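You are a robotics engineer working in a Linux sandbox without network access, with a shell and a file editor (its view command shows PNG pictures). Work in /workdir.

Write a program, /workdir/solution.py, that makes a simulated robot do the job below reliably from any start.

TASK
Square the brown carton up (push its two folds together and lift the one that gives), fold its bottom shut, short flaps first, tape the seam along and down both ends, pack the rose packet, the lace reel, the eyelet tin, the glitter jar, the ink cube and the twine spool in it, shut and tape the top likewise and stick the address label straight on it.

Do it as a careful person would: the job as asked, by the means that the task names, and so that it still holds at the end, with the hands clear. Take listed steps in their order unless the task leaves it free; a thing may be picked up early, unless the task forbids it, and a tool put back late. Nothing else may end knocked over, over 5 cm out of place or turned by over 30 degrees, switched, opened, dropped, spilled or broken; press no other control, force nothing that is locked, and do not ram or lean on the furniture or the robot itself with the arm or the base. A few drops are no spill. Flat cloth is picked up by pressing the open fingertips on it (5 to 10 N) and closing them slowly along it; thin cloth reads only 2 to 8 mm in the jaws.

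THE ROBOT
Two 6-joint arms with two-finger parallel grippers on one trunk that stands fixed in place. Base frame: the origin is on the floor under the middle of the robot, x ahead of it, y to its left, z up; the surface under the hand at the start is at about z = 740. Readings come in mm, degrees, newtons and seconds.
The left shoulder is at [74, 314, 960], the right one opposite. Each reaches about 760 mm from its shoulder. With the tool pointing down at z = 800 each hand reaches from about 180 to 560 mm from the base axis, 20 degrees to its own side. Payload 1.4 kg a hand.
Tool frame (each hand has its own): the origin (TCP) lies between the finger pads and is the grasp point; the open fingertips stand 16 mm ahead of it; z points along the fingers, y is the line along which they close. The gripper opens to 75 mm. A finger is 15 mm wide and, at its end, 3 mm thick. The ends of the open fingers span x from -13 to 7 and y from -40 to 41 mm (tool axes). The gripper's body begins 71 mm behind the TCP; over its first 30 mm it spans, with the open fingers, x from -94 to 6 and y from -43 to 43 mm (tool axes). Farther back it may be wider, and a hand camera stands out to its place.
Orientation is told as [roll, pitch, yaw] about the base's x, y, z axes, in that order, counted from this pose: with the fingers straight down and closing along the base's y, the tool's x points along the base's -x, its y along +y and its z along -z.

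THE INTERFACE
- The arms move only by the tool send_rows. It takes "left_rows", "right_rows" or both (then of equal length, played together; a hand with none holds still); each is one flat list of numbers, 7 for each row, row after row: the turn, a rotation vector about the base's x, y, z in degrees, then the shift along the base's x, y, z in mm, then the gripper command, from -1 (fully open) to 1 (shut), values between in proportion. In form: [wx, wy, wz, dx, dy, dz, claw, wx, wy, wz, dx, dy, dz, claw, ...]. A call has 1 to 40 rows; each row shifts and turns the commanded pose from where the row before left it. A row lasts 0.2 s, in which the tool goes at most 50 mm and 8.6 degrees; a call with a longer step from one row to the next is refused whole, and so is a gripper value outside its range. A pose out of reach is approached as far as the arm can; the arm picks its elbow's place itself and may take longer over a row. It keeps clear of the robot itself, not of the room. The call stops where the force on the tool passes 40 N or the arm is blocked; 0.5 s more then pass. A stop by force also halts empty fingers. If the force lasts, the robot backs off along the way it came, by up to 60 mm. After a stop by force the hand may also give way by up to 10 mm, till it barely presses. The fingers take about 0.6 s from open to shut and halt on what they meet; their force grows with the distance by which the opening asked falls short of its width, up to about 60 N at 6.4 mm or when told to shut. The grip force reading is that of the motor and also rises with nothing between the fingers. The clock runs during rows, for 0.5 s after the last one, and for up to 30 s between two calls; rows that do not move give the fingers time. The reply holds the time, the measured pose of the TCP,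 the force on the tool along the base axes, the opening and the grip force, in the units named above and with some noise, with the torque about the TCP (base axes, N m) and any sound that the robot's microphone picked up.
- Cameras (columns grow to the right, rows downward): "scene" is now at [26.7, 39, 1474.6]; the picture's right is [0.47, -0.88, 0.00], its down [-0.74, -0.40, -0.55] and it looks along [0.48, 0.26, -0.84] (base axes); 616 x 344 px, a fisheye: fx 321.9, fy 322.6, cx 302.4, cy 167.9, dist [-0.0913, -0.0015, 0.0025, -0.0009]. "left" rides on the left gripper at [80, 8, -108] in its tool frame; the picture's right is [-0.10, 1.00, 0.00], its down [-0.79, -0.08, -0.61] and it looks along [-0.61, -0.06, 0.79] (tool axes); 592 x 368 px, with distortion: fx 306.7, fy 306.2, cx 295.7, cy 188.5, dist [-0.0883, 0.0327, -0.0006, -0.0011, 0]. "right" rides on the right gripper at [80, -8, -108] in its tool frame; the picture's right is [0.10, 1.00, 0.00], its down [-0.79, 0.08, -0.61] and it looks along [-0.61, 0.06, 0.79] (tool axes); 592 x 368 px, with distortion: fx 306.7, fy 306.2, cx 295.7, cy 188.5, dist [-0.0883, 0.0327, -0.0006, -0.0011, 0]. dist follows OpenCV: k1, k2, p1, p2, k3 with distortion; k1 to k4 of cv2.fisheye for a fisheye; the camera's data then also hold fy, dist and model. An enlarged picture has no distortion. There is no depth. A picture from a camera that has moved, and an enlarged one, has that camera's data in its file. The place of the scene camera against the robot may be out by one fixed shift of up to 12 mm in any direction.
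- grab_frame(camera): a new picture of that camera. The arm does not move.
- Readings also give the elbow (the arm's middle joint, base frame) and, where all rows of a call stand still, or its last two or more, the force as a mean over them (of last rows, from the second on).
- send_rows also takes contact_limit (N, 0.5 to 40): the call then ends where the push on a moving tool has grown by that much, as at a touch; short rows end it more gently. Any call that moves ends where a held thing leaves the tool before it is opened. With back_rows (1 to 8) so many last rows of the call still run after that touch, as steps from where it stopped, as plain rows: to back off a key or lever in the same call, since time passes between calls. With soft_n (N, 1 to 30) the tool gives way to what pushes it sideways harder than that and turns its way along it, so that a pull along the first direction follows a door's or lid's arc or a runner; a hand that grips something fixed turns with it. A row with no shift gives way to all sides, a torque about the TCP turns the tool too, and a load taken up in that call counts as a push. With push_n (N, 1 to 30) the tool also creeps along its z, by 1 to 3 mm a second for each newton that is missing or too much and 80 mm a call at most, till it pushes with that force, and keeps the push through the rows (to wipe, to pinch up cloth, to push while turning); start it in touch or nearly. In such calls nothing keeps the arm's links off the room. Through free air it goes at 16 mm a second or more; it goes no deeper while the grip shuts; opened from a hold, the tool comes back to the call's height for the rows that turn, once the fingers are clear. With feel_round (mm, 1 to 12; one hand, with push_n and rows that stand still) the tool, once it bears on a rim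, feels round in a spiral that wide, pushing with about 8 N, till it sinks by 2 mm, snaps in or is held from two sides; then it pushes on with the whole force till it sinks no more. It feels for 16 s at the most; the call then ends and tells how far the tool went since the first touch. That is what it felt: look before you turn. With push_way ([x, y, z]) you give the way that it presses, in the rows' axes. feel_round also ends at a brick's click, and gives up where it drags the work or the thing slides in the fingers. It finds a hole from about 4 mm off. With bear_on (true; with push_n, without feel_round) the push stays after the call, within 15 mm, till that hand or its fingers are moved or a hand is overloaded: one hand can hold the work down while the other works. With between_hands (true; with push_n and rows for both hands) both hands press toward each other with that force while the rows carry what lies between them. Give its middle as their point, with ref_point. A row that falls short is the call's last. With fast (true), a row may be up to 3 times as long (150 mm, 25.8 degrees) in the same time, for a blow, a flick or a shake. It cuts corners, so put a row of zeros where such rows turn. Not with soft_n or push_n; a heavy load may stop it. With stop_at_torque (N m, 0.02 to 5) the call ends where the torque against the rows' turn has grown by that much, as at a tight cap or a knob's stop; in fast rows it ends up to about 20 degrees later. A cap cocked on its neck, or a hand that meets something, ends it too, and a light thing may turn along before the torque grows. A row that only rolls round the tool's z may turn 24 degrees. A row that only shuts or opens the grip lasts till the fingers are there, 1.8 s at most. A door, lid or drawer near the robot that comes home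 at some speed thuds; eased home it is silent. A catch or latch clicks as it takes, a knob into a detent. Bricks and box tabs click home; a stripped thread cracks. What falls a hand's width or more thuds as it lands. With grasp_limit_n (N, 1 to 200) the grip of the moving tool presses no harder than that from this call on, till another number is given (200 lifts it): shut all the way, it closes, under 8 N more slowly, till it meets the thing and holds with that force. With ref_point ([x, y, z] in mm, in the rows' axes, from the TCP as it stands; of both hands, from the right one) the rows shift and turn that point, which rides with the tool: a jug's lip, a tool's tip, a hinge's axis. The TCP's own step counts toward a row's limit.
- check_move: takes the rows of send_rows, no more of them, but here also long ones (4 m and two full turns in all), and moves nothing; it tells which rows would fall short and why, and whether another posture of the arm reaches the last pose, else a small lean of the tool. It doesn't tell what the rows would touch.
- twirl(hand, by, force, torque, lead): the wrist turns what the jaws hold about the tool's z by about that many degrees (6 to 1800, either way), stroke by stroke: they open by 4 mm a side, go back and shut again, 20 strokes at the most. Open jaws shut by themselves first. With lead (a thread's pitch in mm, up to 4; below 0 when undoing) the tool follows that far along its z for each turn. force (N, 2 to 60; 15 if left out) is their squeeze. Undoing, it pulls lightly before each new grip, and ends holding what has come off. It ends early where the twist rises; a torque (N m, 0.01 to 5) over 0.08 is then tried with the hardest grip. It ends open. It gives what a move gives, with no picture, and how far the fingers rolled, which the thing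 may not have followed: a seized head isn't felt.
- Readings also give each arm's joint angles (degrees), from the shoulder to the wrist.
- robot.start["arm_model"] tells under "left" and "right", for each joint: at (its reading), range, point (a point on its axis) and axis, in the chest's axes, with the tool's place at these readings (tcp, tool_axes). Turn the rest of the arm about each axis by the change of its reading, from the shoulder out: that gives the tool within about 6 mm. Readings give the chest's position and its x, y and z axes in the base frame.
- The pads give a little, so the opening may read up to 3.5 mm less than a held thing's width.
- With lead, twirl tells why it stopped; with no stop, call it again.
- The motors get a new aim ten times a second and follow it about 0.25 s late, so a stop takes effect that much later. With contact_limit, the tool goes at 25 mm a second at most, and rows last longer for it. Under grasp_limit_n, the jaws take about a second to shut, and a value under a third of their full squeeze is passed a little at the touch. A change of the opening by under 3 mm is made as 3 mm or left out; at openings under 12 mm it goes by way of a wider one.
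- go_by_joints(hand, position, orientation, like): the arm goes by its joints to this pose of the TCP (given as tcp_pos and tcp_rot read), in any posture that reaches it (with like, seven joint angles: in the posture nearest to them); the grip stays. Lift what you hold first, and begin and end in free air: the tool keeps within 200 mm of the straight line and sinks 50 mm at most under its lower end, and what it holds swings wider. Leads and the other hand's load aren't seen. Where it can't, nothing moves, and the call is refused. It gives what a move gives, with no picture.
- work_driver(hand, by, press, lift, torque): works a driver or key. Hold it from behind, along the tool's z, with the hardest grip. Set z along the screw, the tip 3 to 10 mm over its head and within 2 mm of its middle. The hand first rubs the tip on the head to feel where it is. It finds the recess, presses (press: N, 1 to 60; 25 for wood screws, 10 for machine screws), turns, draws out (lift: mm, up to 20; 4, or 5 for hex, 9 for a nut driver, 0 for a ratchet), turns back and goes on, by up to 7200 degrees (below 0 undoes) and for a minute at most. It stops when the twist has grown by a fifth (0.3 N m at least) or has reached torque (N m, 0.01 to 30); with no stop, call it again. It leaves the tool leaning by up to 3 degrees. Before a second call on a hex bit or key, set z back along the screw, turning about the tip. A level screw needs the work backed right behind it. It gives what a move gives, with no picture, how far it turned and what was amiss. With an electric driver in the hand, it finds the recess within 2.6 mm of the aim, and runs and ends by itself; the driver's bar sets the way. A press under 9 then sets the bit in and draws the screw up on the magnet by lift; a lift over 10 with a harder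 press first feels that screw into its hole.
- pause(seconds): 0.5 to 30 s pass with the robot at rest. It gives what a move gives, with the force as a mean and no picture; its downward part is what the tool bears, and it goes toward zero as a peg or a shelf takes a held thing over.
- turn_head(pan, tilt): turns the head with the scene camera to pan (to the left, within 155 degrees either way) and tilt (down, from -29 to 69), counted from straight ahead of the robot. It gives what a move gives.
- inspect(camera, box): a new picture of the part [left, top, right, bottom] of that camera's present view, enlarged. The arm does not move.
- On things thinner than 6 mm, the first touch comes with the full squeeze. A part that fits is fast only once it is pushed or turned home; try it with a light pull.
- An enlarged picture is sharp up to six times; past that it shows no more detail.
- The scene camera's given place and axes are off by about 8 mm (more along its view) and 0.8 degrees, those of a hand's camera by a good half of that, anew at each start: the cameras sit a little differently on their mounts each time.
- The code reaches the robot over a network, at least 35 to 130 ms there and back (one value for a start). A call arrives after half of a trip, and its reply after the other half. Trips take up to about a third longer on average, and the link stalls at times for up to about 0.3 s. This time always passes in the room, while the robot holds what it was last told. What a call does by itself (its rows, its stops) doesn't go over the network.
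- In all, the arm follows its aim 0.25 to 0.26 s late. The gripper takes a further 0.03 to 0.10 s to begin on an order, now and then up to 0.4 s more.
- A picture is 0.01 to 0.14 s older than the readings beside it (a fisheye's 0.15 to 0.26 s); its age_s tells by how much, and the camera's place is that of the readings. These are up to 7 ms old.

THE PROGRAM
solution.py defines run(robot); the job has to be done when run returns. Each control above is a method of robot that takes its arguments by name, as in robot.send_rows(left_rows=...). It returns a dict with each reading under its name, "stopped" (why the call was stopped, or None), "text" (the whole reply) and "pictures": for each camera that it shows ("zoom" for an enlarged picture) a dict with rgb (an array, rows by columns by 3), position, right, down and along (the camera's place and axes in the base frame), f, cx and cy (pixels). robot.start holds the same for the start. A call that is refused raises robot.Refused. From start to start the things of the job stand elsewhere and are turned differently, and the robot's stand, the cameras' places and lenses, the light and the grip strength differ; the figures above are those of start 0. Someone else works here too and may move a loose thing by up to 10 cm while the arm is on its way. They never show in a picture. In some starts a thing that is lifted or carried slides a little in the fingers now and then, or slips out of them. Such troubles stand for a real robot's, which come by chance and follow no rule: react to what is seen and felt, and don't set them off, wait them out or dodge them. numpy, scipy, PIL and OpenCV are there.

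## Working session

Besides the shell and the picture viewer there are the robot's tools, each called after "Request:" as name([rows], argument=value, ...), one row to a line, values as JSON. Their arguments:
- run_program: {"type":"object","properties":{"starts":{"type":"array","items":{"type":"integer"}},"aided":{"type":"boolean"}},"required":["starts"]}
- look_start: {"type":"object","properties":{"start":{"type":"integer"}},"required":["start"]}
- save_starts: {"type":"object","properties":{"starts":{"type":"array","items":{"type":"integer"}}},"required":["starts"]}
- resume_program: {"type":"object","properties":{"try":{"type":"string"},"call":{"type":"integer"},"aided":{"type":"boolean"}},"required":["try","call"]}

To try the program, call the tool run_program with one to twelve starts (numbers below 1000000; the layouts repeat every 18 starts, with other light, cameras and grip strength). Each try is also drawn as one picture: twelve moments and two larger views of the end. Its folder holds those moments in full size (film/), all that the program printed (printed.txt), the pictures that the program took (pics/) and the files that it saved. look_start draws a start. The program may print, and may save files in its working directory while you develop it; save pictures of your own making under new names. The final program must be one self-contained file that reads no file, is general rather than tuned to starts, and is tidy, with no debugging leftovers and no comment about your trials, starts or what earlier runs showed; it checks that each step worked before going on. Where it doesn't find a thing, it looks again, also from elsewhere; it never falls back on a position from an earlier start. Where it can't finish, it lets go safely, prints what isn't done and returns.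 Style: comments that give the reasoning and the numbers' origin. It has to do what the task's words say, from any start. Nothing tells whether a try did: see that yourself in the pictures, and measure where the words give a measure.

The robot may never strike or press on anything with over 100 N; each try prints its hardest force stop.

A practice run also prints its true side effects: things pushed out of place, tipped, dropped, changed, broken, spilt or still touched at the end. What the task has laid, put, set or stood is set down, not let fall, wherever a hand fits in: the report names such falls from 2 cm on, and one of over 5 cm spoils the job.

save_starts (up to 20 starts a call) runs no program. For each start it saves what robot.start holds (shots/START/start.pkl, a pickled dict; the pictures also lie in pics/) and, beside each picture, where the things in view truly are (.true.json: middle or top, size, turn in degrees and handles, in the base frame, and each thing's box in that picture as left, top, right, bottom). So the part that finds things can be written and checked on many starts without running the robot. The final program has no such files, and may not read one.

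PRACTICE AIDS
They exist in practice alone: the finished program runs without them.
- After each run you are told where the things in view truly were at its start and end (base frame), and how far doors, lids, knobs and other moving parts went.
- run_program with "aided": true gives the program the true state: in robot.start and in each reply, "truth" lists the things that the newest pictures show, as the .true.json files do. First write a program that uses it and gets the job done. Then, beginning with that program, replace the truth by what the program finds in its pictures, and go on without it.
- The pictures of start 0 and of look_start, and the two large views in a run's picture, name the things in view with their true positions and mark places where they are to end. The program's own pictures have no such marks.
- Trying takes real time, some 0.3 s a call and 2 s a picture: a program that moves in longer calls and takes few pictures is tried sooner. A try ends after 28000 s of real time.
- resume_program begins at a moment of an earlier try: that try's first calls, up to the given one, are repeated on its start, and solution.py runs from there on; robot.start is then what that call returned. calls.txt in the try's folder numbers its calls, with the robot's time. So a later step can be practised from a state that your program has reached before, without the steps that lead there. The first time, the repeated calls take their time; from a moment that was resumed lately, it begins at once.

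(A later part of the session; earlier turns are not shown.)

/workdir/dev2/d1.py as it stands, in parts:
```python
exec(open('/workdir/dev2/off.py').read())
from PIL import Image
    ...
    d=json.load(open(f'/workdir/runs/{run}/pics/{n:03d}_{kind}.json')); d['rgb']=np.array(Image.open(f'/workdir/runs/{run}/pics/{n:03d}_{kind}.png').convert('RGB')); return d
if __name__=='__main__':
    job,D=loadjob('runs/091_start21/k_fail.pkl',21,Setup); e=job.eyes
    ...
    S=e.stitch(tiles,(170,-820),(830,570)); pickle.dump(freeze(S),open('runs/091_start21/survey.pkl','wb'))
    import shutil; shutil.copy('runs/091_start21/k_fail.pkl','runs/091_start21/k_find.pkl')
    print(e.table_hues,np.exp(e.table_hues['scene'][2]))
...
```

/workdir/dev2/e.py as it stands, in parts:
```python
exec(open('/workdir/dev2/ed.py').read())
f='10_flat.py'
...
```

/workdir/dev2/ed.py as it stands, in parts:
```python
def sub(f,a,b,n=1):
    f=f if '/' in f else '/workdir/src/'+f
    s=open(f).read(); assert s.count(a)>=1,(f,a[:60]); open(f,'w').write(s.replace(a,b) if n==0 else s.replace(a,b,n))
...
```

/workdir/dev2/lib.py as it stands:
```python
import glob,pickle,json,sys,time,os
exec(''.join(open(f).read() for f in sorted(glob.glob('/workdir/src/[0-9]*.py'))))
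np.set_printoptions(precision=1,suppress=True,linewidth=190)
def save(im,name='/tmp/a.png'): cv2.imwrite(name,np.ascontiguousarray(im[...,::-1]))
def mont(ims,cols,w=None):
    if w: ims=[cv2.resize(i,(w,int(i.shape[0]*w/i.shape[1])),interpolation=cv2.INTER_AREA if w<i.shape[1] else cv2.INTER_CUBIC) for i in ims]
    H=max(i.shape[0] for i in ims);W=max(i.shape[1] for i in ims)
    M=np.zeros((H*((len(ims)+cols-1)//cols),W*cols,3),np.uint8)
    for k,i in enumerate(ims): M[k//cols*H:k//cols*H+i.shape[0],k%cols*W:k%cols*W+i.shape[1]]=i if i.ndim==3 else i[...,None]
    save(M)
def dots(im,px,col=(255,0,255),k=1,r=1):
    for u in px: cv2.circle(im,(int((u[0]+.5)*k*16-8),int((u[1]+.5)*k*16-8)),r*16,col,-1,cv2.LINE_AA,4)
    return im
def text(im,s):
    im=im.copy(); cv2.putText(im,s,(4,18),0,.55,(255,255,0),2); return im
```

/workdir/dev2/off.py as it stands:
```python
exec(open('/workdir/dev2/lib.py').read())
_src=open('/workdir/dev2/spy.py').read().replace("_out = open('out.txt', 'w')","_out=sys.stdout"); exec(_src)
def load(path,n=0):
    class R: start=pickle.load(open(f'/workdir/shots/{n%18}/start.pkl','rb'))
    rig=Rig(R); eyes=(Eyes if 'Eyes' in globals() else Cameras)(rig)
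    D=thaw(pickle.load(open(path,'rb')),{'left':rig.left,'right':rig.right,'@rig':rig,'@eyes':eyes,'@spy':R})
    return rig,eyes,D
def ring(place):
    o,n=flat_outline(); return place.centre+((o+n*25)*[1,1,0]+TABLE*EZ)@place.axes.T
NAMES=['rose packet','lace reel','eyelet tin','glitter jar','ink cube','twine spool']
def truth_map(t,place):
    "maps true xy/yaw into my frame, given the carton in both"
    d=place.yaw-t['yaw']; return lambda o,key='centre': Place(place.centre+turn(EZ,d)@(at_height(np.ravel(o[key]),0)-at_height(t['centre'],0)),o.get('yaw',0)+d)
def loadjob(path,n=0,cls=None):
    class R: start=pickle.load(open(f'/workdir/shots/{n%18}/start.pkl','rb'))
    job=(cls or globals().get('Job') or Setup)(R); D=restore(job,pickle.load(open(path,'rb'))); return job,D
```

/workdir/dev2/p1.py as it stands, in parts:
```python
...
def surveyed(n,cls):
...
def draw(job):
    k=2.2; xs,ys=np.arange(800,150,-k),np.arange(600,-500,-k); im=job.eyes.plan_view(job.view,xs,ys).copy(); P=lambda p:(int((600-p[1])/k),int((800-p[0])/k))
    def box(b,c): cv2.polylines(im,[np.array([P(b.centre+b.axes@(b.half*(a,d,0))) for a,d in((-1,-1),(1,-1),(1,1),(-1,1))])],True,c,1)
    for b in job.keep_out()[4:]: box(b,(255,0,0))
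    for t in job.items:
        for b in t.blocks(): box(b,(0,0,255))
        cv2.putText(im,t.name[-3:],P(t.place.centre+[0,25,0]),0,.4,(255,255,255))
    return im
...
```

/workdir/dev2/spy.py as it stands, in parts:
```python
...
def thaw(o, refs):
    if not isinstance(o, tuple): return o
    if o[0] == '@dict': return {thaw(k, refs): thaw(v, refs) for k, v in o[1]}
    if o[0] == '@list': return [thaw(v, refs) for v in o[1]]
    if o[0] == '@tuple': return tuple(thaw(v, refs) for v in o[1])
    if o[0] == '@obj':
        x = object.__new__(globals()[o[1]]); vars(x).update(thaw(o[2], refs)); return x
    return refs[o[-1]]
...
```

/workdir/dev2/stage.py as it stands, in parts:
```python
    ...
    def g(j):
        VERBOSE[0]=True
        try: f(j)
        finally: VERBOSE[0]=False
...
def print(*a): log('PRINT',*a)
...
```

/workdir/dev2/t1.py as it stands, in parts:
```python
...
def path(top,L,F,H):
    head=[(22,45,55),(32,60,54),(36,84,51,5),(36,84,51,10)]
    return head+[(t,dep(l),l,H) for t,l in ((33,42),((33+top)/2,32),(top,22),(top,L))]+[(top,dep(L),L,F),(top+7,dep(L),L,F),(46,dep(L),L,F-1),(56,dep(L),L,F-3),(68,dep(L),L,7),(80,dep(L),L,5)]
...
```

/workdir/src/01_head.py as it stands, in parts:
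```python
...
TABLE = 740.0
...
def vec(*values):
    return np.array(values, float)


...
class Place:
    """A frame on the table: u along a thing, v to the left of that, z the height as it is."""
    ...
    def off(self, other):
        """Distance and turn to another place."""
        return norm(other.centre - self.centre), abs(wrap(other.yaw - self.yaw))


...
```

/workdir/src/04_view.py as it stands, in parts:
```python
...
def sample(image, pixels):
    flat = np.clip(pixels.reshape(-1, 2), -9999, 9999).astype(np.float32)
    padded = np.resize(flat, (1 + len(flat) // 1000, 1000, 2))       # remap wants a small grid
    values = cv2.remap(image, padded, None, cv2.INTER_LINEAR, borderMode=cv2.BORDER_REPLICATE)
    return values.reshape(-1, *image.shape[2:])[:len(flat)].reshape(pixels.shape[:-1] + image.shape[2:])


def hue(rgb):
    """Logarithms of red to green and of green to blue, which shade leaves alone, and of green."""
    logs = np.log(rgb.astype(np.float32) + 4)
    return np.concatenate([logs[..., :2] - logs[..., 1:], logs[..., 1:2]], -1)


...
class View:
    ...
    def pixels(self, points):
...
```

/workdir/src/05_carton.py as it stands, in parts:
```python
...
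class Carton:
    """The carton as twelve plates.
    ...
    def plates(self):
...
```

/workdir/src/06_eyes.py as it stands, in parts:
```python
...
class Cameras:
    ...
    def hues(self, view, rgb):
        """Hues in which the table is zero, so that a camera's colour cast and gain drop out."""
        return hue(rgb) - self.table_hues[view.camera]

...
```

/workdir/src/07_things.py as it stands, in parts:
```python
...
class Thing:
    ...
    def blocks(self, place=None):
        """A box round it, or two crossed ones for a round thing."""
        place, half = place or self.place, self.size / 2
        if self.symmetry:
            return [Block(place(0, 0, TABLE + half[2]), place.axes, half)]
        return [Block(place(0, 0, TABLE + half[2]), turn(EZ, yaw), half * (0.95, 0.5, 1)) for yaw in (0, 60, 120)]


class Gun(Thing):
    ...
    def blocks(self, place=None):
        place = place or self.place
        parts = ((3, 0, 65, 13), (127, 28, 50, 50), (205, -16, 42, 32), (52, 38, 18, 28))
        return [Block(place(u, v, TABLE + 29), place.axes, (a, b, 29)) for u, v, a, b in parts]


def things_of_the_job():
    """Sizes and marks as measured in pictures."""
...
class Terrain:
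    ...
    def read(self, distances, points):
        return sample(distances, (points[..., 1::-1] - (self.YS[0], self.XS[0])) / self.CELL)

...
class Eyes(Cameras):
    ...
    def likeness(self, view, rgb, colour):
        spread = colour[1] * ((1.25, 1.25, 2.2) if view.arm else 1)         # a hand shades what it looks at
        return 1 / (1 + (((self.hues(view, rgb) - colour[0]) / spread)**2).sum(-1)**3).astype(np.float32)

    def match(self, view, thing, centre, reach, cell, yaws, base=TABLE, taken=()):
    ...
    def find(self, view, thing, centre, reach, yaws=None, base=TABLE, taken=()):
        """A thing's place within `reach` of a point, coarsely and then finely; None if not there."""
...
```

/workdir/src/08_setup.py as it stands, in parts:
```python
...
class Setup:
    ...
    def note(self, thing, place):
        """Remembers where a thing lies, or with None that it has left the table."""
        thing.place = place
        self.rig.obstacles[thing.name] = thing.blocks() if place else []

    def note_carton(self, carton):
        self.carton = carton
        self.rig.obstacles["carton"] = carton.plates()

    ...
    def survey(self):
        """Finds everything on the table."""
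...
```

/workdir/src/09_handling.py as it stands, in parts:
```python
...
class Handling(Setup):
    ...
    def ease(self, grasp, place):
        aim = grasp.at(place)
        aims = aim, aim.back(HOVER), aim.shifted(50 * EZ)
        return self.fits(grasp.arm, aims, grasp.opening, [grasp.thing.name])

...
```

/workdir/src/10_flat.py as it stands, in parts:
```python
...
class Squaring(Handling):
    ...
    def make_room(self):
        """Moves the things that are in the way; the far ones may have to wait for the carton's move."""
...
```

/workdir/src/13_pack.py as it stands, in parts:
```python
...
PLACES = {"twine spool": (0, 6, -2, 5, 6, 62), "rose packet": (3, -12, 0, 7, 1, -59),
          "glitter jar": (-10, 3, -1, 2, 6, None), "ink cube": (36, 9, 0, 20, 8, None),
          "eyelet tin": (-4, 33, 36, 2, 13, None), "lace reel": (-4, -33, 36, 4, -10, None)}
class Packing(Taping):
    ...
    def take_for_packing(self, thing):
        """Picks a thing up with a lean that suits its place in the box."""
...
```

View /tmp/a.png

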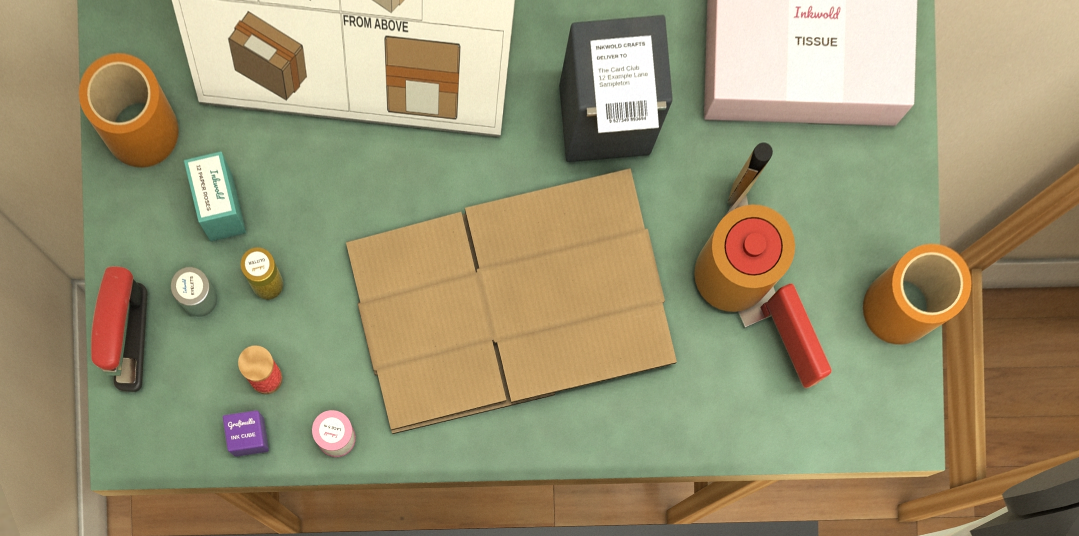

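```bash
cd /workdir; cat > dev2/d2.py <<'E'
exec(open('/workdir/dev2/off.py').read())
def surveys():
    for k in sorted(glob.glob('/workdir/runs/*/survey.pkl')):
        d=os.path.dirname(k); n=int(d.split('start')[1])
        if not os.path.exists(d+'/k_find.pkl'): continue
        job,D=loadjob(d+'/k_find.pkl',n,Setup); S=thaw(pickle.load(open(k,'rb')),{}); yield d[14:],job,D,S
if __name__=='__main__':
  for name,job,D,S in surveys():
    e=job.eyes; known=job.carton.plates(); out=[]; job.gun,job.label=things_of_the_job()[-2:]; job.items=things_of_the_job()[:-2]
    searches = [(job.gun, vec(390, -500, 0), (220, 260), (-45, 55)), (job.label, vec(650, -280, 0), (190, 240), None)]
    for thing, centre, reach, yaws in searches + [(item, vec(470, 70, 0), (290, 420), None) for item in job.items]:
        least=thing.least; thing.least=0; thing.place=e.find(S,thing,centre,reach,yaws,taken=known); out.append('%s %.2f'%(thing.name[-3:],e.score/least))
        if thing is not job.label: known+=thing.blocks()
    p=job.label.place; px=S.pixels(np.array([p(u,v,TABLE+75) for u in range(-50,51,5) for v in (-34,34)])); rgb=sample(S.rgb,px)
    print(name,*out,(e.table_hues['scene']*100).round(),np.median(rgb,0),(100*np.median(e.hues(S,rgb),0)).round(),flush=True)
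E
python3 dev2/d2.py
```

```text
088_start14 gun 1.46 bel 1.42 ket 1.56 eel 1.45 tin 1.26 ube 1.61 jar 1.42 ool 1.40 [ -8.  24. 498.] [253. 243. 226.] [ 12. -17.  53.]
088_start5 gun 1.45 bel 1.50 ket 1.61 eel 1.48 tin 1.38 ube 1.52 jar 1.44 ool 1.40 [-14.  23. 475.] [239.  228.5 209. ] [ 18. -14.  70.]
089_start22 gun 1.50 bel 1.62 ket 1.67 eel 1.47 tin 1.46 ube 1.51 jar 1.45 ool 1.35 [ -9.  27. 471.] [227. 207. 180.] [ 18. -13.  64.]
089_start26 gun 1.40 bel 1.53 ket 1.73 eel 1.53 tin 1.42 ube 1.36 jar 1.45 ool 1.42 [-11.  20. 491.] [254. 250. 238.] [ 12. -16.  62.]
090_start29 gun 1.55 bel 1.53 ket 1.58 eel 1.38 tin 1.46 ube 1.60 jar 1.38 ool 1.36 [-22.  19. 472.] [206.  209.5 194. ] [ 20. -12.  65.]
090_start40 gun 1.46 bel 1.13 ket 1.62 eel 1.52 tin 1.45 ube 1.49 jar 1.43 ool 1.39 [-14.  23. 506.] [254. 254. 251.] [ 14. -22.  49.]
091_start20 gun 1.51 bel 1.55 ket 1.63 eel 1.45 tin 1.39 ube 1.61 jar 1.43 ool 1.34 [-12.  24. 476.] [230.  214.5 192.5] [ 18. -14.  62.]
091_start21 gun 1.48 bel 0.82 ket 1.55 eel 1.40 tin 1.34 ube 1.40 jar 1.46 ool 1.41 [-16.  23. 509.] [251.  242.5 211. ] [20. -9. 42.]
091_start24 gun 1.43 bel 1.61 ket 1.69 eel 1.46 tin 1.40 ube 1.62 jar 1.46 ool 1.42 [-14.  23. 486.] [247. 238. 217.] [ 18. -13.  63.]
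091_start25 gun 1.37 bel 1.15 ket 1.64 eel 1.44 tin 1.40 ube 2.30 jar 1.49 ool 1.40 [-10.  25. 491.] [255. 255. 236.] [ 10. -18.  65.]
091_start27 gun 1.41 bel 1.48 ket 1.62 eel 1.50 tin 1.31 ube 1.79 jar 1.44 ool 1.39 [-11.  24. 479.] [243. 231. 215.] [ 15. -17.  67.]
091_start28 gun 1.43 bel 1.50 ket 1.62 eel 1.49 tin 1.27 ube 1.67 jar 1.46 ool 1.38 [-14.  26. 486.] [247.  239.5 216. ] [ 18. -16.  64.]
091_start30 gun 1.45 bel 1.56 ket 1.66 eel 1.51 tin 1.39 ube 1.38 jar 1.39 ool 1.40 [-16.  23. 484.] [234.5 229.  209. ] [ 18. -14.  61.]
091_start31 gun 1.49 bel 1.63 ket 1.58 eel 1.49 tin 1.33 ube 1.43 jar 1.46 ool 1.39 [-17.  19. 491.] [240. 240. 233.] [ 17. -16.  59.]
091_start33 gun 1.50 bel 1.46 ket 1.48 eel 1.42 tin 1.41 ube 1.52 jar 1.43 ool 1.40 [ -9.  28. 496.] [248. 238. 214.] [ 13. -17.  53.]
091_start34 gun 1.55 bel 1.59 ket 1.57 eel 1.40 tin 1.37 ube 1.63 jar 1.34 ool 1.41 [-15.  23. 485.] [242. 232. 210.] [ 19. -13.  61.]
```

```bash
cd /workdir; cat dev2/ed.py; python3 - <<'E'
exec(open('/workdir/dev2/ed.py').read())
sub('07_things','''        return 1 / (1 + (((self.hues(view, rgb) - colour[0]) / spread)**2).sum(-1)**3).astype(np.float32)
''','''        red, blue, green = self.table_hues[view.camera] + colour[0]
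        lit = 1.2 * np.exp(green + vec(red, 0, -blue))                      # in strong light it washes out
        misses = self.hues(view, rgb) - colour[0]
        miss = np.minimum(*[(((misses - shift) / spread)**2).sum(-1) for shift in (0, hue(np.minimum(lit, 255)) - hue(lit))])
        return (1 / (1 + miss**3)).astype(np.float32)
''')
E
python3 dev2/d2.py
```

```text
def sub(f,a,b,n=1):
    f=f if '/' in f else '/workdir/src/'+f
    s=open(f).read(); assert s.count(a)>=1,(f,a[:60]); open(f,'w').write(s.replace(a,b) if n==0 else s.replace(a,b,n))
def cut(f,a,z,b):
    "replace from a up to (not including) z"
    f=f if '/' in f else '/workdir/src/'+f
    s=open(f).read(); i=s.index(a); j=s.index(z,i+1) if z else len(s); open(f,'w').write(s[:i]+b+s[j:])
088_start14 gun 1.46 bel 1.42 ket 1.56 eel 1.45 tin 1.26 ube 1.61 jar 1.42 ool 1.40 [ -8.  24. 498.] [253. 243. 226.] [ 12. -17.  53.]
088_start5 gun 1.45 bel 1.50 ket 1.61 eel 1.48 tin 1.38 ube 1.52 jar 1.44 ool 1.40 [-14.  23. 475.] [239.  228.5 209. ] [ 18. -14.  70.]
089_start22 gun 1.50 bel 1.62 ket 1.67 eel 1.47 tin 1.46 ube 1.51 jar 1.45 ool 1.35 [ -9.  27. 471.] [227. 207. 180.] [ 18. -13.  64.]
089_start26 gun 1.40 bel 1.53 ket 1.73 eel 1.53 tin 1.42 ube 1.36 jar 1.45 ool 1.42 [-11.  20. 491.] [254. 250. 238.] [ 12. -16.  62.]
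090_start29 gun 1.55 bel 1.53 ket 1.58 eel 1.38 tin 1.46 ube 1.60 jar 1.38 ool 1.36 [-22.  19. 472.] [206.  209.5 194. ] [ 20. -12.  65.]
090_start40 gun 1.46 bel 1.13 ket 1.62 eel 1.52 tin 1.45 ube 1.49 jar 1.43 ool 1.39 [-14.  23. 506.] [254. 254. 251.] [ 14. -22.  49.]
091_start20 gun 1.51 bel 1.55 ket 1.63 eel 1.45 tin 1.39 ube 1.61 jar 1.43 ool 1.34 [-12.  24. 476.] [230.  214.5 192.5] [ 18. -14.  62.]
091_start21 gun 1.48 bel 0.82 ket 1.55 eel 1.40 tin 1.34 ube 1.40 jar 1.46 ool 1.41 [-16.  23. 509.] [251.  242.5 211. ] [20. -9. 42.]
091_start24 gun 1.43 bel 1.61 ket 1.69 eel 1.46 tin 1.40 ube 1.62 jar 1.46 ool 1.42 [-14.  23. 486.] [247. 238. 217.] [ 18. -13.  63.]
091_start25 gun 1.37 bel 1.15 ket 1.64 eel 1.44 tin 1.40 ube 2.30 jar 1.49 ool 1.40 [-10.  25. 491.] [255. 255. 236.] [ 10. -18.  65.]
091_start27 gun 1.41 bel 1.48 ket 1.62 eel 1.50 tin 1.31 ube 1.79 jar 1.44 ool 1.39 [-11.  24. 479.] [243. 231. 215.] [ 15. -17.  67.]
091_start28 gun 1.43 bel 1.50 ket 1.62 eel 1.49 tin 1.27 ube 1.67 jar 1.46 ool 1.38 [-14.  26. 486.] [247.  239.5 216. ] [ 18. -16.  64.]
091_start30 gun 1.45 bel 1.56 ket 1.66 eel 1.51 tin 1.39 ube 1.38 jar 1.39 ool 1.40 [-16.  23. 484.] [234.5 229.  209. ] [ 18. -14.  61.]
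091_start31 gun 1.49 bel 1.63 ket 1.58 eel 1.49 tin 1.33 ube 1.43 jar 1.46 ool 1.39 [-17.  19. 491.] [240. 240. 233.] [ 17. -16.  59.]
091_start33 gun 1.50 bel 1.46 ket 1.48 eel 1.42 tin 1.41 ube 1.52 jar 1.43 ool 1.40 [ -9.  28. 496.] [248. 238. 214.] [ 13. -17.  53.]
091_start34 gun 1.55 bel 1.59 ket 1.57 eel 1.40 tin 1.37 ube 1.63 jar 1.34 ool 1.41 [-15.  23. 485.] [242. 232. 210.] [ 19. -13.  61.]Traceback (most recent call last):
  File "<stdin>", line 2, in <module>
  File "<string>", line 3, in sub
FileNotFoundError: [Errno 2] No such file or directory: '/workdir/src/07_things'
```

```bash
cd /workdir; sed -i "s#f=f if '/' in f else '/workdir/src/'+f#f=f if '/' in f else '/workdir/src/'+f+('' if f.endswith('.py') else '.py')#" dev2/ed.py; python3 - <<'E'
exec(open('/workdir/dev2/ed.py').read())
sub('07_things','''        return 1 / (1 + (((self.hues(view, rgb) - colour[0]) / spread)**2).sum(-1)**3).astype(np.float32)
''','''        red, blue, green = self.table_hues[view.camera] + colour[0]
        lit = 1.2 * np.exp(green + vec(red, 0, -blue))                      # in strong light it washes out
        misses = self.hues(view, rgb) - colour[0]
        miss = np.minimum(*[(((misses - shift) / spread)**2).sum(-1) for shift in (0, hue(np.minimum(lit, 255)) - hue(lit))])
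        return (1 / (1 + miss**3)).astype(np.float32)
''')
E
python3 dev2/d2.py | cut -c1-90
```

```text
088_start14 gun 1.46 bel 1.51 ket 1.56 eel 1.43 tin 1.26 ube 1.61 jar 1.42 ool 1.41 [ -8. 
088_start5 gun 1.45 bel 1.50 ket 1.61 eel 1.48 tin 1.38 ube 1.52 jar 1.44 ool 1.40 [-14.  
089_start22 gun 1.50 bel 1.62 ket 1.67 eel 1.47 tin 1.46 ube 1.51 jar 1.45 ool 1.35 [ -9. 
089_start26 gun 1.40 bel 1.52 ket 1.73 eel 1.52 tin 1.42 ube 1.36 jar 1.45 ool 1.42 [-11. 
090_start29 gun 1.55 bel 1.53 ket 1.58 eel 1.38 tin 1.46 ube 1.60 jar 1.38 ool 1.36 [-22. 
090_start40 gun 1.46 bel 1.40 ket 1.63 eel 1.49 tin 1.45 ube 1.49 jar 1.43 ool 1.37 [-14. 
091_start20 gun 1.51 bel 1.55 ket 1.63 eel 1.45 tin 1.39 ube 1.61 jar 1.43 ool 1.34 [-12. 
091_start21 gun 1.48 bel 1.41 ket 1.55 eel 1.46 tin 1.34 ube 1.40 jar 1.46 ool 1.39 [-16. 
091_start24 gun 1.43 bel 1.61 ket 1.69 eel 1.46 tin 1.40 ube 1.62 jar 1.46 ool 1.42 [-14. 
091_start25 gun 1.37 bel 1.32 ket 1.64 eel 1.43 tin 1.40 ube 2.30 jar 1.49 ool 1.40 [-10. 
091_start27 gun 1.41 bel 1.49 ket 1.62 eel 1.50 tin 1.31 ube 1.79 jar 1.44 ool 1.39 [-11. 
091_start28 gun 1.43 bel 1.52 ket 1.62 eel 1.49 tin 1.27 ube 1.67 jar 1.46 ool 1.38 [-14. 
091_start30 gun 1.45 bel 1.56 ket 1.66 eel 1.51 tin 1.39 ube 1.38 jar 1.39 ool 1.40 [-16. 
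091_start31 gun 1.49 bel 1.62 ket 1.58 eel 1.50 tin 1.33 ube 1.43 jar 1.46 ool 1.39 [-17. 
091_start33 gun 1.50 bel 1.51 ket 1.48 eel 1.41 tin 1.41 ube 1.52 jar 1.43 ool 1.40 [ -9. 
091_start34 gun 1.55 bel 1.59 ket 1.57 eel 1.40 tin 1.37 ube 1.63 jar 1.34 ool 1.41 [-15. 
```

```bash
cd /workdir; cat src/05_carton.py; sed -n 1,100p src/11_fold.py
```

```text
# ----------------------------------------------------------------------------- the carton

# Measured in pictures: inner length and width, the board, the walls' heights and the flaps.
LENGTH, WIDTH, BOARD = 240.0, 170.0, 3.5
LONG_WALL, SHORT_WALL, FLAP = 101.0, 94.0, 86.5
FLAP_SLIT = 3.0                       # each flap ends this far short of the corners


class Carton:
    """The carton as twelve plates.

    Lying, its place is the middle of the wall that it lies on, with u from the left fold to
    the right one and the bottom flaps at -v.  Standing, its place is its middle, u along it.
    `corner` is the angle between the walls at the left fold, `short` and `long` are how far
    the upper flaps are folded in; the lower ones are open or shut.  `on_end` is the standing
    carton after a quarter turn about v.
    """

    on_end = False

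    def __init__(self, place, lying=False, corner=90.0, shut_below=False, short=(0, 0), long=(0, 0)):
        self.place, self.lying, self.corner, self.shut_below = place, lying, corner, shut_below
        self.short, self.long = tuple(short), tuple(long)

    def but(self, **changes):
        other = copy.copy(self)
        vars(other).update(changes)
        return other

    def varied(self, values):
        """Changed in x, y, yaw, the corner, the two short flaps and the two long ones."""
        return self.but(place=self.place.moved(values), corner=self.corner + values[3],
                        short=tuple(self.short + values[4:6]), long=tuple(self.long + values[6:8]))

    @property
    def middle(self):
        """Height of the middle of the standing carton's walls."""
        return TABLE + LONG_WALL / 2 + (BOARD / 2 if self.shut_below else FLAP)

    @property
    def rim(self):
        """Height of the hinges of the upper long flaps."""
        return self.middle + LONG_WALL / 2

    @property
    def top(self):
        return self.rim + BOARD / 2

    def plates(self):
        u, v = self.place.u, self.place.v
        if self.lying:
            tube, side = -v, u * cos(self.corner) + EZ * sin(self.corner)
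            first = self.place(-LENGTH / 2, 0, TABLE + BOARD)
        else:
            tube, side = EZ, u * cos(self.corner) + v * sin(self.corner)
            first = self.place(0, 0, self.middle) - u * LENGTH / 2 - side * WIDTH / 2
        corners = first + np.cumsum([ZERO, u * LENGTH, side * WIDTH, -u * LENGTH], 0)
        plates = []
        for i, folded in enumerate((self.long[0], self.short[1], self.long[1], self.short[0])):
            edge = corners[(i + 1) % 4] - corners[i]
            along, height = unit(edge), (LONG_WALL, SHORT_WALL)[i % 2]
            outward = np.cross(along, tube)
            centre = corners[i] + edge / 2 + outward * BOARD / 2
            plates.append(Block(centre, np.c_[along, tube, outward], (norm(edge) / 2, height / 2, BOARD / 2)))
            for end, angle in ((1, folded), (-1, 90 * self.shut_below)):
                way = end * tube * cos(angle) - outward * sin(angle)
                plates.append(Block(centre + end * tube * height / 2 + way * FLAP / 2,
                                    np.c_[along, way, np.cross(along, way)],
                                    (norm(edge) / 2 - FLAP_SLIT, FLAP / 2, BOARD / 2)))
        if self.on_end:
            tipped, old, new = turn(v, 90), self.place(0, 0, self.middle), self.place(0, 0, TABLE + LENGTH / 2 + BOARD)
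            return [Block(new + tipped @ (plate.centre - old), tipped @ plate.axes, plate.half) for plate in plates]
        return plates


def on_plates(plates, rows):
    """Rows of plate number, point, tangent and normal, taken from the plates' frames to the base's."""
    numbers = rows[:, 0].astype(int)
    axes = np.array([plate.axes for plate in plates])[numbers]
    points, tangents, normals = np.einsum("nij,nkj->kni", axes, rows[:, 1:].reshape(-1, 3, 3))
    return points + np.array([plate.centre for plate in plates])[numbers], tangents, normals


# ------------------------------------------------------------- standing up, folding flaps

PINCH = 20                            # N on the board


class Folding(Squaring):
    """Stands the carton up, turns it and folds its upper flaps.

    A hand can only push a flap sideways, for the far flap is out of reach from behind.  So the
    short flaps are folded with the carton crosswise, and the long ones after a quarter turn.
    """

    def pinch(self, aim, depth):
        """Takes a flap with the left hand."""
        rig, arm = self.rig, self.left
        rig.travel(arm, aim.back(depth), 48)
        rig.move(arm, aim.back(depth / 2))
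        rig.settle(arm, within=1.5)
        rig.move(arm, aim)
        if not 1.5 < rig.grip(arm, 0, PINCH) < 6:
            self.unpinch(-depth * aim.axes[:, 2])
            raise Trouble("the fingers missed the carton's flap")

    def unpinch(self, retreat):
        self.rig.grip(self.left, 45)
        self.rig.shift(self.left, retreat)

    def stand_up(self):
        """Lifts the lying tube by its upper bottom flap and sets it on end, bottom up."""
        place, corner = self.carton.place, self.carton.corner
        middle = place(WIDTH / 2 * cos(corner), 0, TABLE + BOARD + WIDTH / 2)
        tip = place(20 + WIDTH * cos(corner), -110, TABLE + WIDTH * sin(corner) + 1.5 * BOARD)
        flat = tool_axes(place.v * cos(50) + place.u * sin(50), -place.u)      # in the flap's plane

        def carrying(tipped, share, lift):
            rotation = turn(EZ, share * (-90 - place.yaw)) @ turn(-place.u, tipped)
            height = TABLE + (LONG_WALL / 2 + FLAP) * sin(tipped) + (WIDTH / 2 + BOARD) * cos(tipped) + lift
            centre = at_height(middle + share * (self.work - middle), height)
            return Aim(centre + rotation @ (tip - middle), rotation @ flat).pushing(1.1 * EZ, centre)

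        # The hand cannot lie level here, so it bends the flap up till the tube follows.
        self.pinch(Aim(tip, turn(-place.u, 18) @ flat), 52)
        self.mark("pinched")
        stages = ((14, 0, 6), (25, 0.3, 15), (45, 0.7, 22), (65, 1, 22), (85, 1, 20), (90, 1, 15))
        self.rig.move(self.left, *[carrying(*stage) for stage in stages], step=12)
        self.rig.move(self.left, carrying(90, 1, 1).slack(), step=4)
        self.unpinch(42 * EZ + 50 * EY)
        self.note_carton(Carton(Place(self.work, -90), corner=corner))
        self.see_carton(["corner"])

    def erect(self):
        if self.carton.corner > 7:                              # not the first go
            place = self.carton.place if self.carton.lying else self.flat_place
            self.see_carton(["corner"], [Carton(Place(self.work, -90))]
                            + [Carton(place, lying=True, corner=corner) for corner in (3, 20, 40, 65, 90)])
        if self.carton.lying and self.carton.corner < 82:
            self.square_up()
        if self.carton.lying:
            self.stand_up()

    def on_flap(self, outward, hinge, radius, angle, lean, camera_side, force, away=0):
        """A shut hand on a flap that is folded in by `angle`, `radius` from its hinge."""
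        along, normal = EZ * cos(angle) - outward * sin(angle), outward * cos(angle) + EZ * sin(angle)
        tip = hinge + radius * along + (4 + away) * normal
        return Aim(tip, leaning(-outward, lean, camera_side)).pushing(-force * normal)

    def on_shorts(self, angles, away=0):
        carton, paths = self.carton, {}
        for arm in self.rig.arms:
            outward = carton.place.u * arm.side * np.sign(carton.place.u[1])
            hinge = carton.place(0, 0, carton.middle + SHORT_WALL / 2) + outward * (LENGTH + BOARD) / 2
            # The hand rights itself to stay off the rim, but leans enough to clear the other hand.
            paths[arm] = [self.on_flap(outward, hinge, 62, angle, np.interp(angle, (0, 90, 130, 150, 170), (55, 35, 30, 22, 12)),
                                       outward, 0 if away else np.interp(angle, (0, 60), (0, 3.5)),
                                       away + np.interp(angle, (100, 140), (0, 3))) for angle in angles]
        return paths

    def fold_shorts(self, deepest):
        """A crease keeps about 0.6 of the angle it was held at, so the flaps go far into the box."""
        rig = self.rig
        self.see_carton()
        for arm, (aim,) in self.on_shorts([0], 40).items():
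            rig.travel(arm, aim, 0)
        rig.follow(self.on_shorts([0, 15, 30, 45, 60, 75, 90, 105, 120, 135, 147, deepest]), step=7)
        rig.wait(10)
        self.mark("shorts")
        rig.follow(self.on_shorts([147, 135, 120, 105, 90]), step=10)
        rig.follow(self.on_shorts([80, 60], 25), step=12)
        self.note_carton(self.carton.but(short=(92, 92)))

    def bring(self, yaw, centre, lift):
        """Takes the standing carton to a place, crosswise (yaw 90) or lengthwise (180).

        It is held by the long flap that is on the far side in the one, on the left in the other.
        """
        end = Place(centre, yaw)

        def holding(share, up):
```

```bash
cd /workdir; cat > dev2/p2.py <<'E'
exec(open('/workdir/dev2/p1.py').read().split("if __name__")[0])
ALL=[0,1,20,21,40,5,24,25,26,27,28,29,30,31,14,33,34,17]
class Fake2(Fake,Packing):
    def pick(s,g): s.ev.append('%s:%s%d(%.0f)'%(g.thing.name[-3:],g.arm.name[0],g.pitch,s.ease(g,g.thing.place))); return True
def whole(n,show=None):
    job=surveyed(n,Fake2); job.ev=[]; job.rig.travel=job.rig.grip=job.rig.move=lambda *a,**k:None; t=time.time()
    try:
        job.make_room(); im=draw(job); job.ev.append('|')
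        station = vec(max(345, job.rig.terrain.near_edge + 65), max(job.work[1], -25), 0)
        job.note_carton(Carton(Place(station,-90),corner=90,shut_below=True)); job.note(job.gun,Place(vec(325,-440,0),65))
        for name in PLACES:
            it=[i for i in job.items if i.name==name][0]; job.take_for_packing(it); job.note(it,None)
    except Trouble as e:
        job.ev.append('!!! '+str(e)); im=locals().get('im',None)
        if im is None: im=draw(job)
    print(n%18,job.flat_place.centre[:2],job.work[1].round(),' '.join(job.ev),'%.0fs'%(time.time()-t),flush=True); return text(im,str(n%18))
if __name__=='__main__':
    from multiprocessing import Pool
    ns=list(map(int,sys.argv[1:])) or ALL
    with Pool(2) as p: ims=p.map(whole,ns,1)
    mont(ims,3)
E
OMP_NUM_THREADS=1 OPENBLAS_NUM_THREADS=1 python3 dev2/p2.py
```

```text
0 [402.  30.] -10.0 ool:l30(18) ket:l0(26) | ool:l5(23) ket:l5(26) jar:l25(14) jar:l0(19) ube:l20(8) tin:l0(14) eel:l0(18) 2s
1 [418. -10.] -45.0 tin:l0(18) DRAGr40(44,12) | ool:l30(11) ool:l5(13) ket:l25(2) ket:l5(25) jar:l0(15) ube:l20(17) tin:l0(18) eel:l0(15) 3s
2 [414. -10.] -45.0 jar:l45(7) ket:l0(23) DRAGr40(56,3) | ool:l5(5) ket:l5(21) jar:l0(16) ube:l30(10) tin:l0(18) eel:l0(18) 2s
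3 [409.  10.] -30.0 eel:l0(18) DRAGr40(64,14) | ool:l5(30) ket:l25(12) ket:l5(26) jar:l0(13) ube:l20(17) tin:l0(18) eel:l0(18) 3s
4 [417. -30.] -45.0 TURN('right', array([ 635., -116.]), 51) ket:r35(4) eel:l0(14) ube:l0(16) DRAGr40(62,6) | ool:l5(15) ket:l5(25) jar:l0(15) ube:l20(15) tin:l0(11) eel:l0(18) 3s
5 [405. -20.] -45.0 ube:l30(16) eel:l0(13) ket:l0(10) ool:l0(16) DRAGr40(76,6) | ool:l5(17) ket:l5(21) jar:l0(21) ube:l20(17) tin:l0(16) eel:l0(14) 3s
6 [405.  20.] -20.0 ool:l30(13) eel:l-5(18) ket:l0(26) ube:l0(16) DRAGr40(143,0) | ool:l5(17) ket:l0(6) jar:l0(13) ube:l20(17) tin:l0(18) eel:l0(4) 3s
7 [408.  40.] 0.0 ube:l40(6) jar:l30(13) ool:l0(30) tin:l0(16) DRAGr40(48,13) | ool:l5(8) ket:l30(18) ket:l5(21) jar:l0(13) ube:l20(15) tin:l0(18) eel:l0(6) 3s
8 [408. -30.] -45.0 ube:r25(3) ool:l25(13) ket:l0(11) eel:l0(18) jar:l0(31) DRAGr40(161,16) | ool:l5(13) ket:l5(14) jar:l0(19) ube:l20(12) tin:l0(5) eel:l0(13) 3s
9 [411. -30.] -45.0 ube:r40(18) ool:l40(16) eel:l0(13) ket:l0(20) DRAGr40(111,1) | ool:l5(26) ket:l5(5) jar:l0(22) ube:l20(17) tin:l0(17) eel:l0(17) 3s
10 [390. -30.] -45.0 ube:l30(6) ket:l0(11) eel:l0(18) ool:l15(16) DRAGr40(126,24) | ool:l5(17) ket:l5(8) jar:l0(20) ube:l20(9) tin:l0(9) eel:l0(11) 3s
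11 [414. 100.] 20.0 ube:l45(7) TURN('left', array([681., 185.]), 141) ket:l40(4) jar:l0(17) eel:l0(16) DRAGr40(47,12) | ool:l20(11) ket:l5(1) jar:l0(15) ube:l20(12) tin:l0(18) eel:l0(15) 3s
12 [405. -30.] -45.0 eel:l0(18) ube:l0(16) tin:l0(18) DRAGr40(93,14) | ool:l5(13) ket:l10(12) jar:l25(13) jar:l0(20) ube:l20(13) tin:l0(16) eel:l0(7) 3s
13 [396. -30.] -45.0 ket:l35(16) eel:l0(14) ool:l0(15) DRAGr40(81,24) | ool:l5(15) ket:l5(24) jar:l0(13) ube:l20(13) tin:l0(15) eel:l0(18) 3s
15 [406. -30.] -45.0 ube:l45(4) DRAGr40(50,1) | ool:l5(13) TURN('left', array([644., 301.]), 50) ket:l40(12) ket:l5(13) jar:l0(24) ube:l20(17) tin:l0(18) eel:l0(18) 2s
14 [458. -30.] -45.0 ube:r40(11) ool:l0(15) ket:l40(12) eel:l0(18) DRAGr40(137,1) | ool:l5(18) ket:l20(3) jar:l0(14) ube:l25(2) tin:l35(12) tin:l0(9) eel:l0(18) 3s
16 [414. -30.] -45.0 ube:r45(8) DRAGr40(41,1) | ool:l5(12) ket:l5(26) jar:l30(11) jar:l0(14) TURNnone !!! the left hand gets no hold on the ink cube 2s
17 [402.  40.] 0.0 ket:l0(26) ool:l15(16) tin:l-5(14) jar:l0(19) DRAGr40(168,11) | ool:l5(13) ket:l5(24) jar:l0(12) ube:l20(17) tin:l-5(7) eel:l0(13) 3s
```

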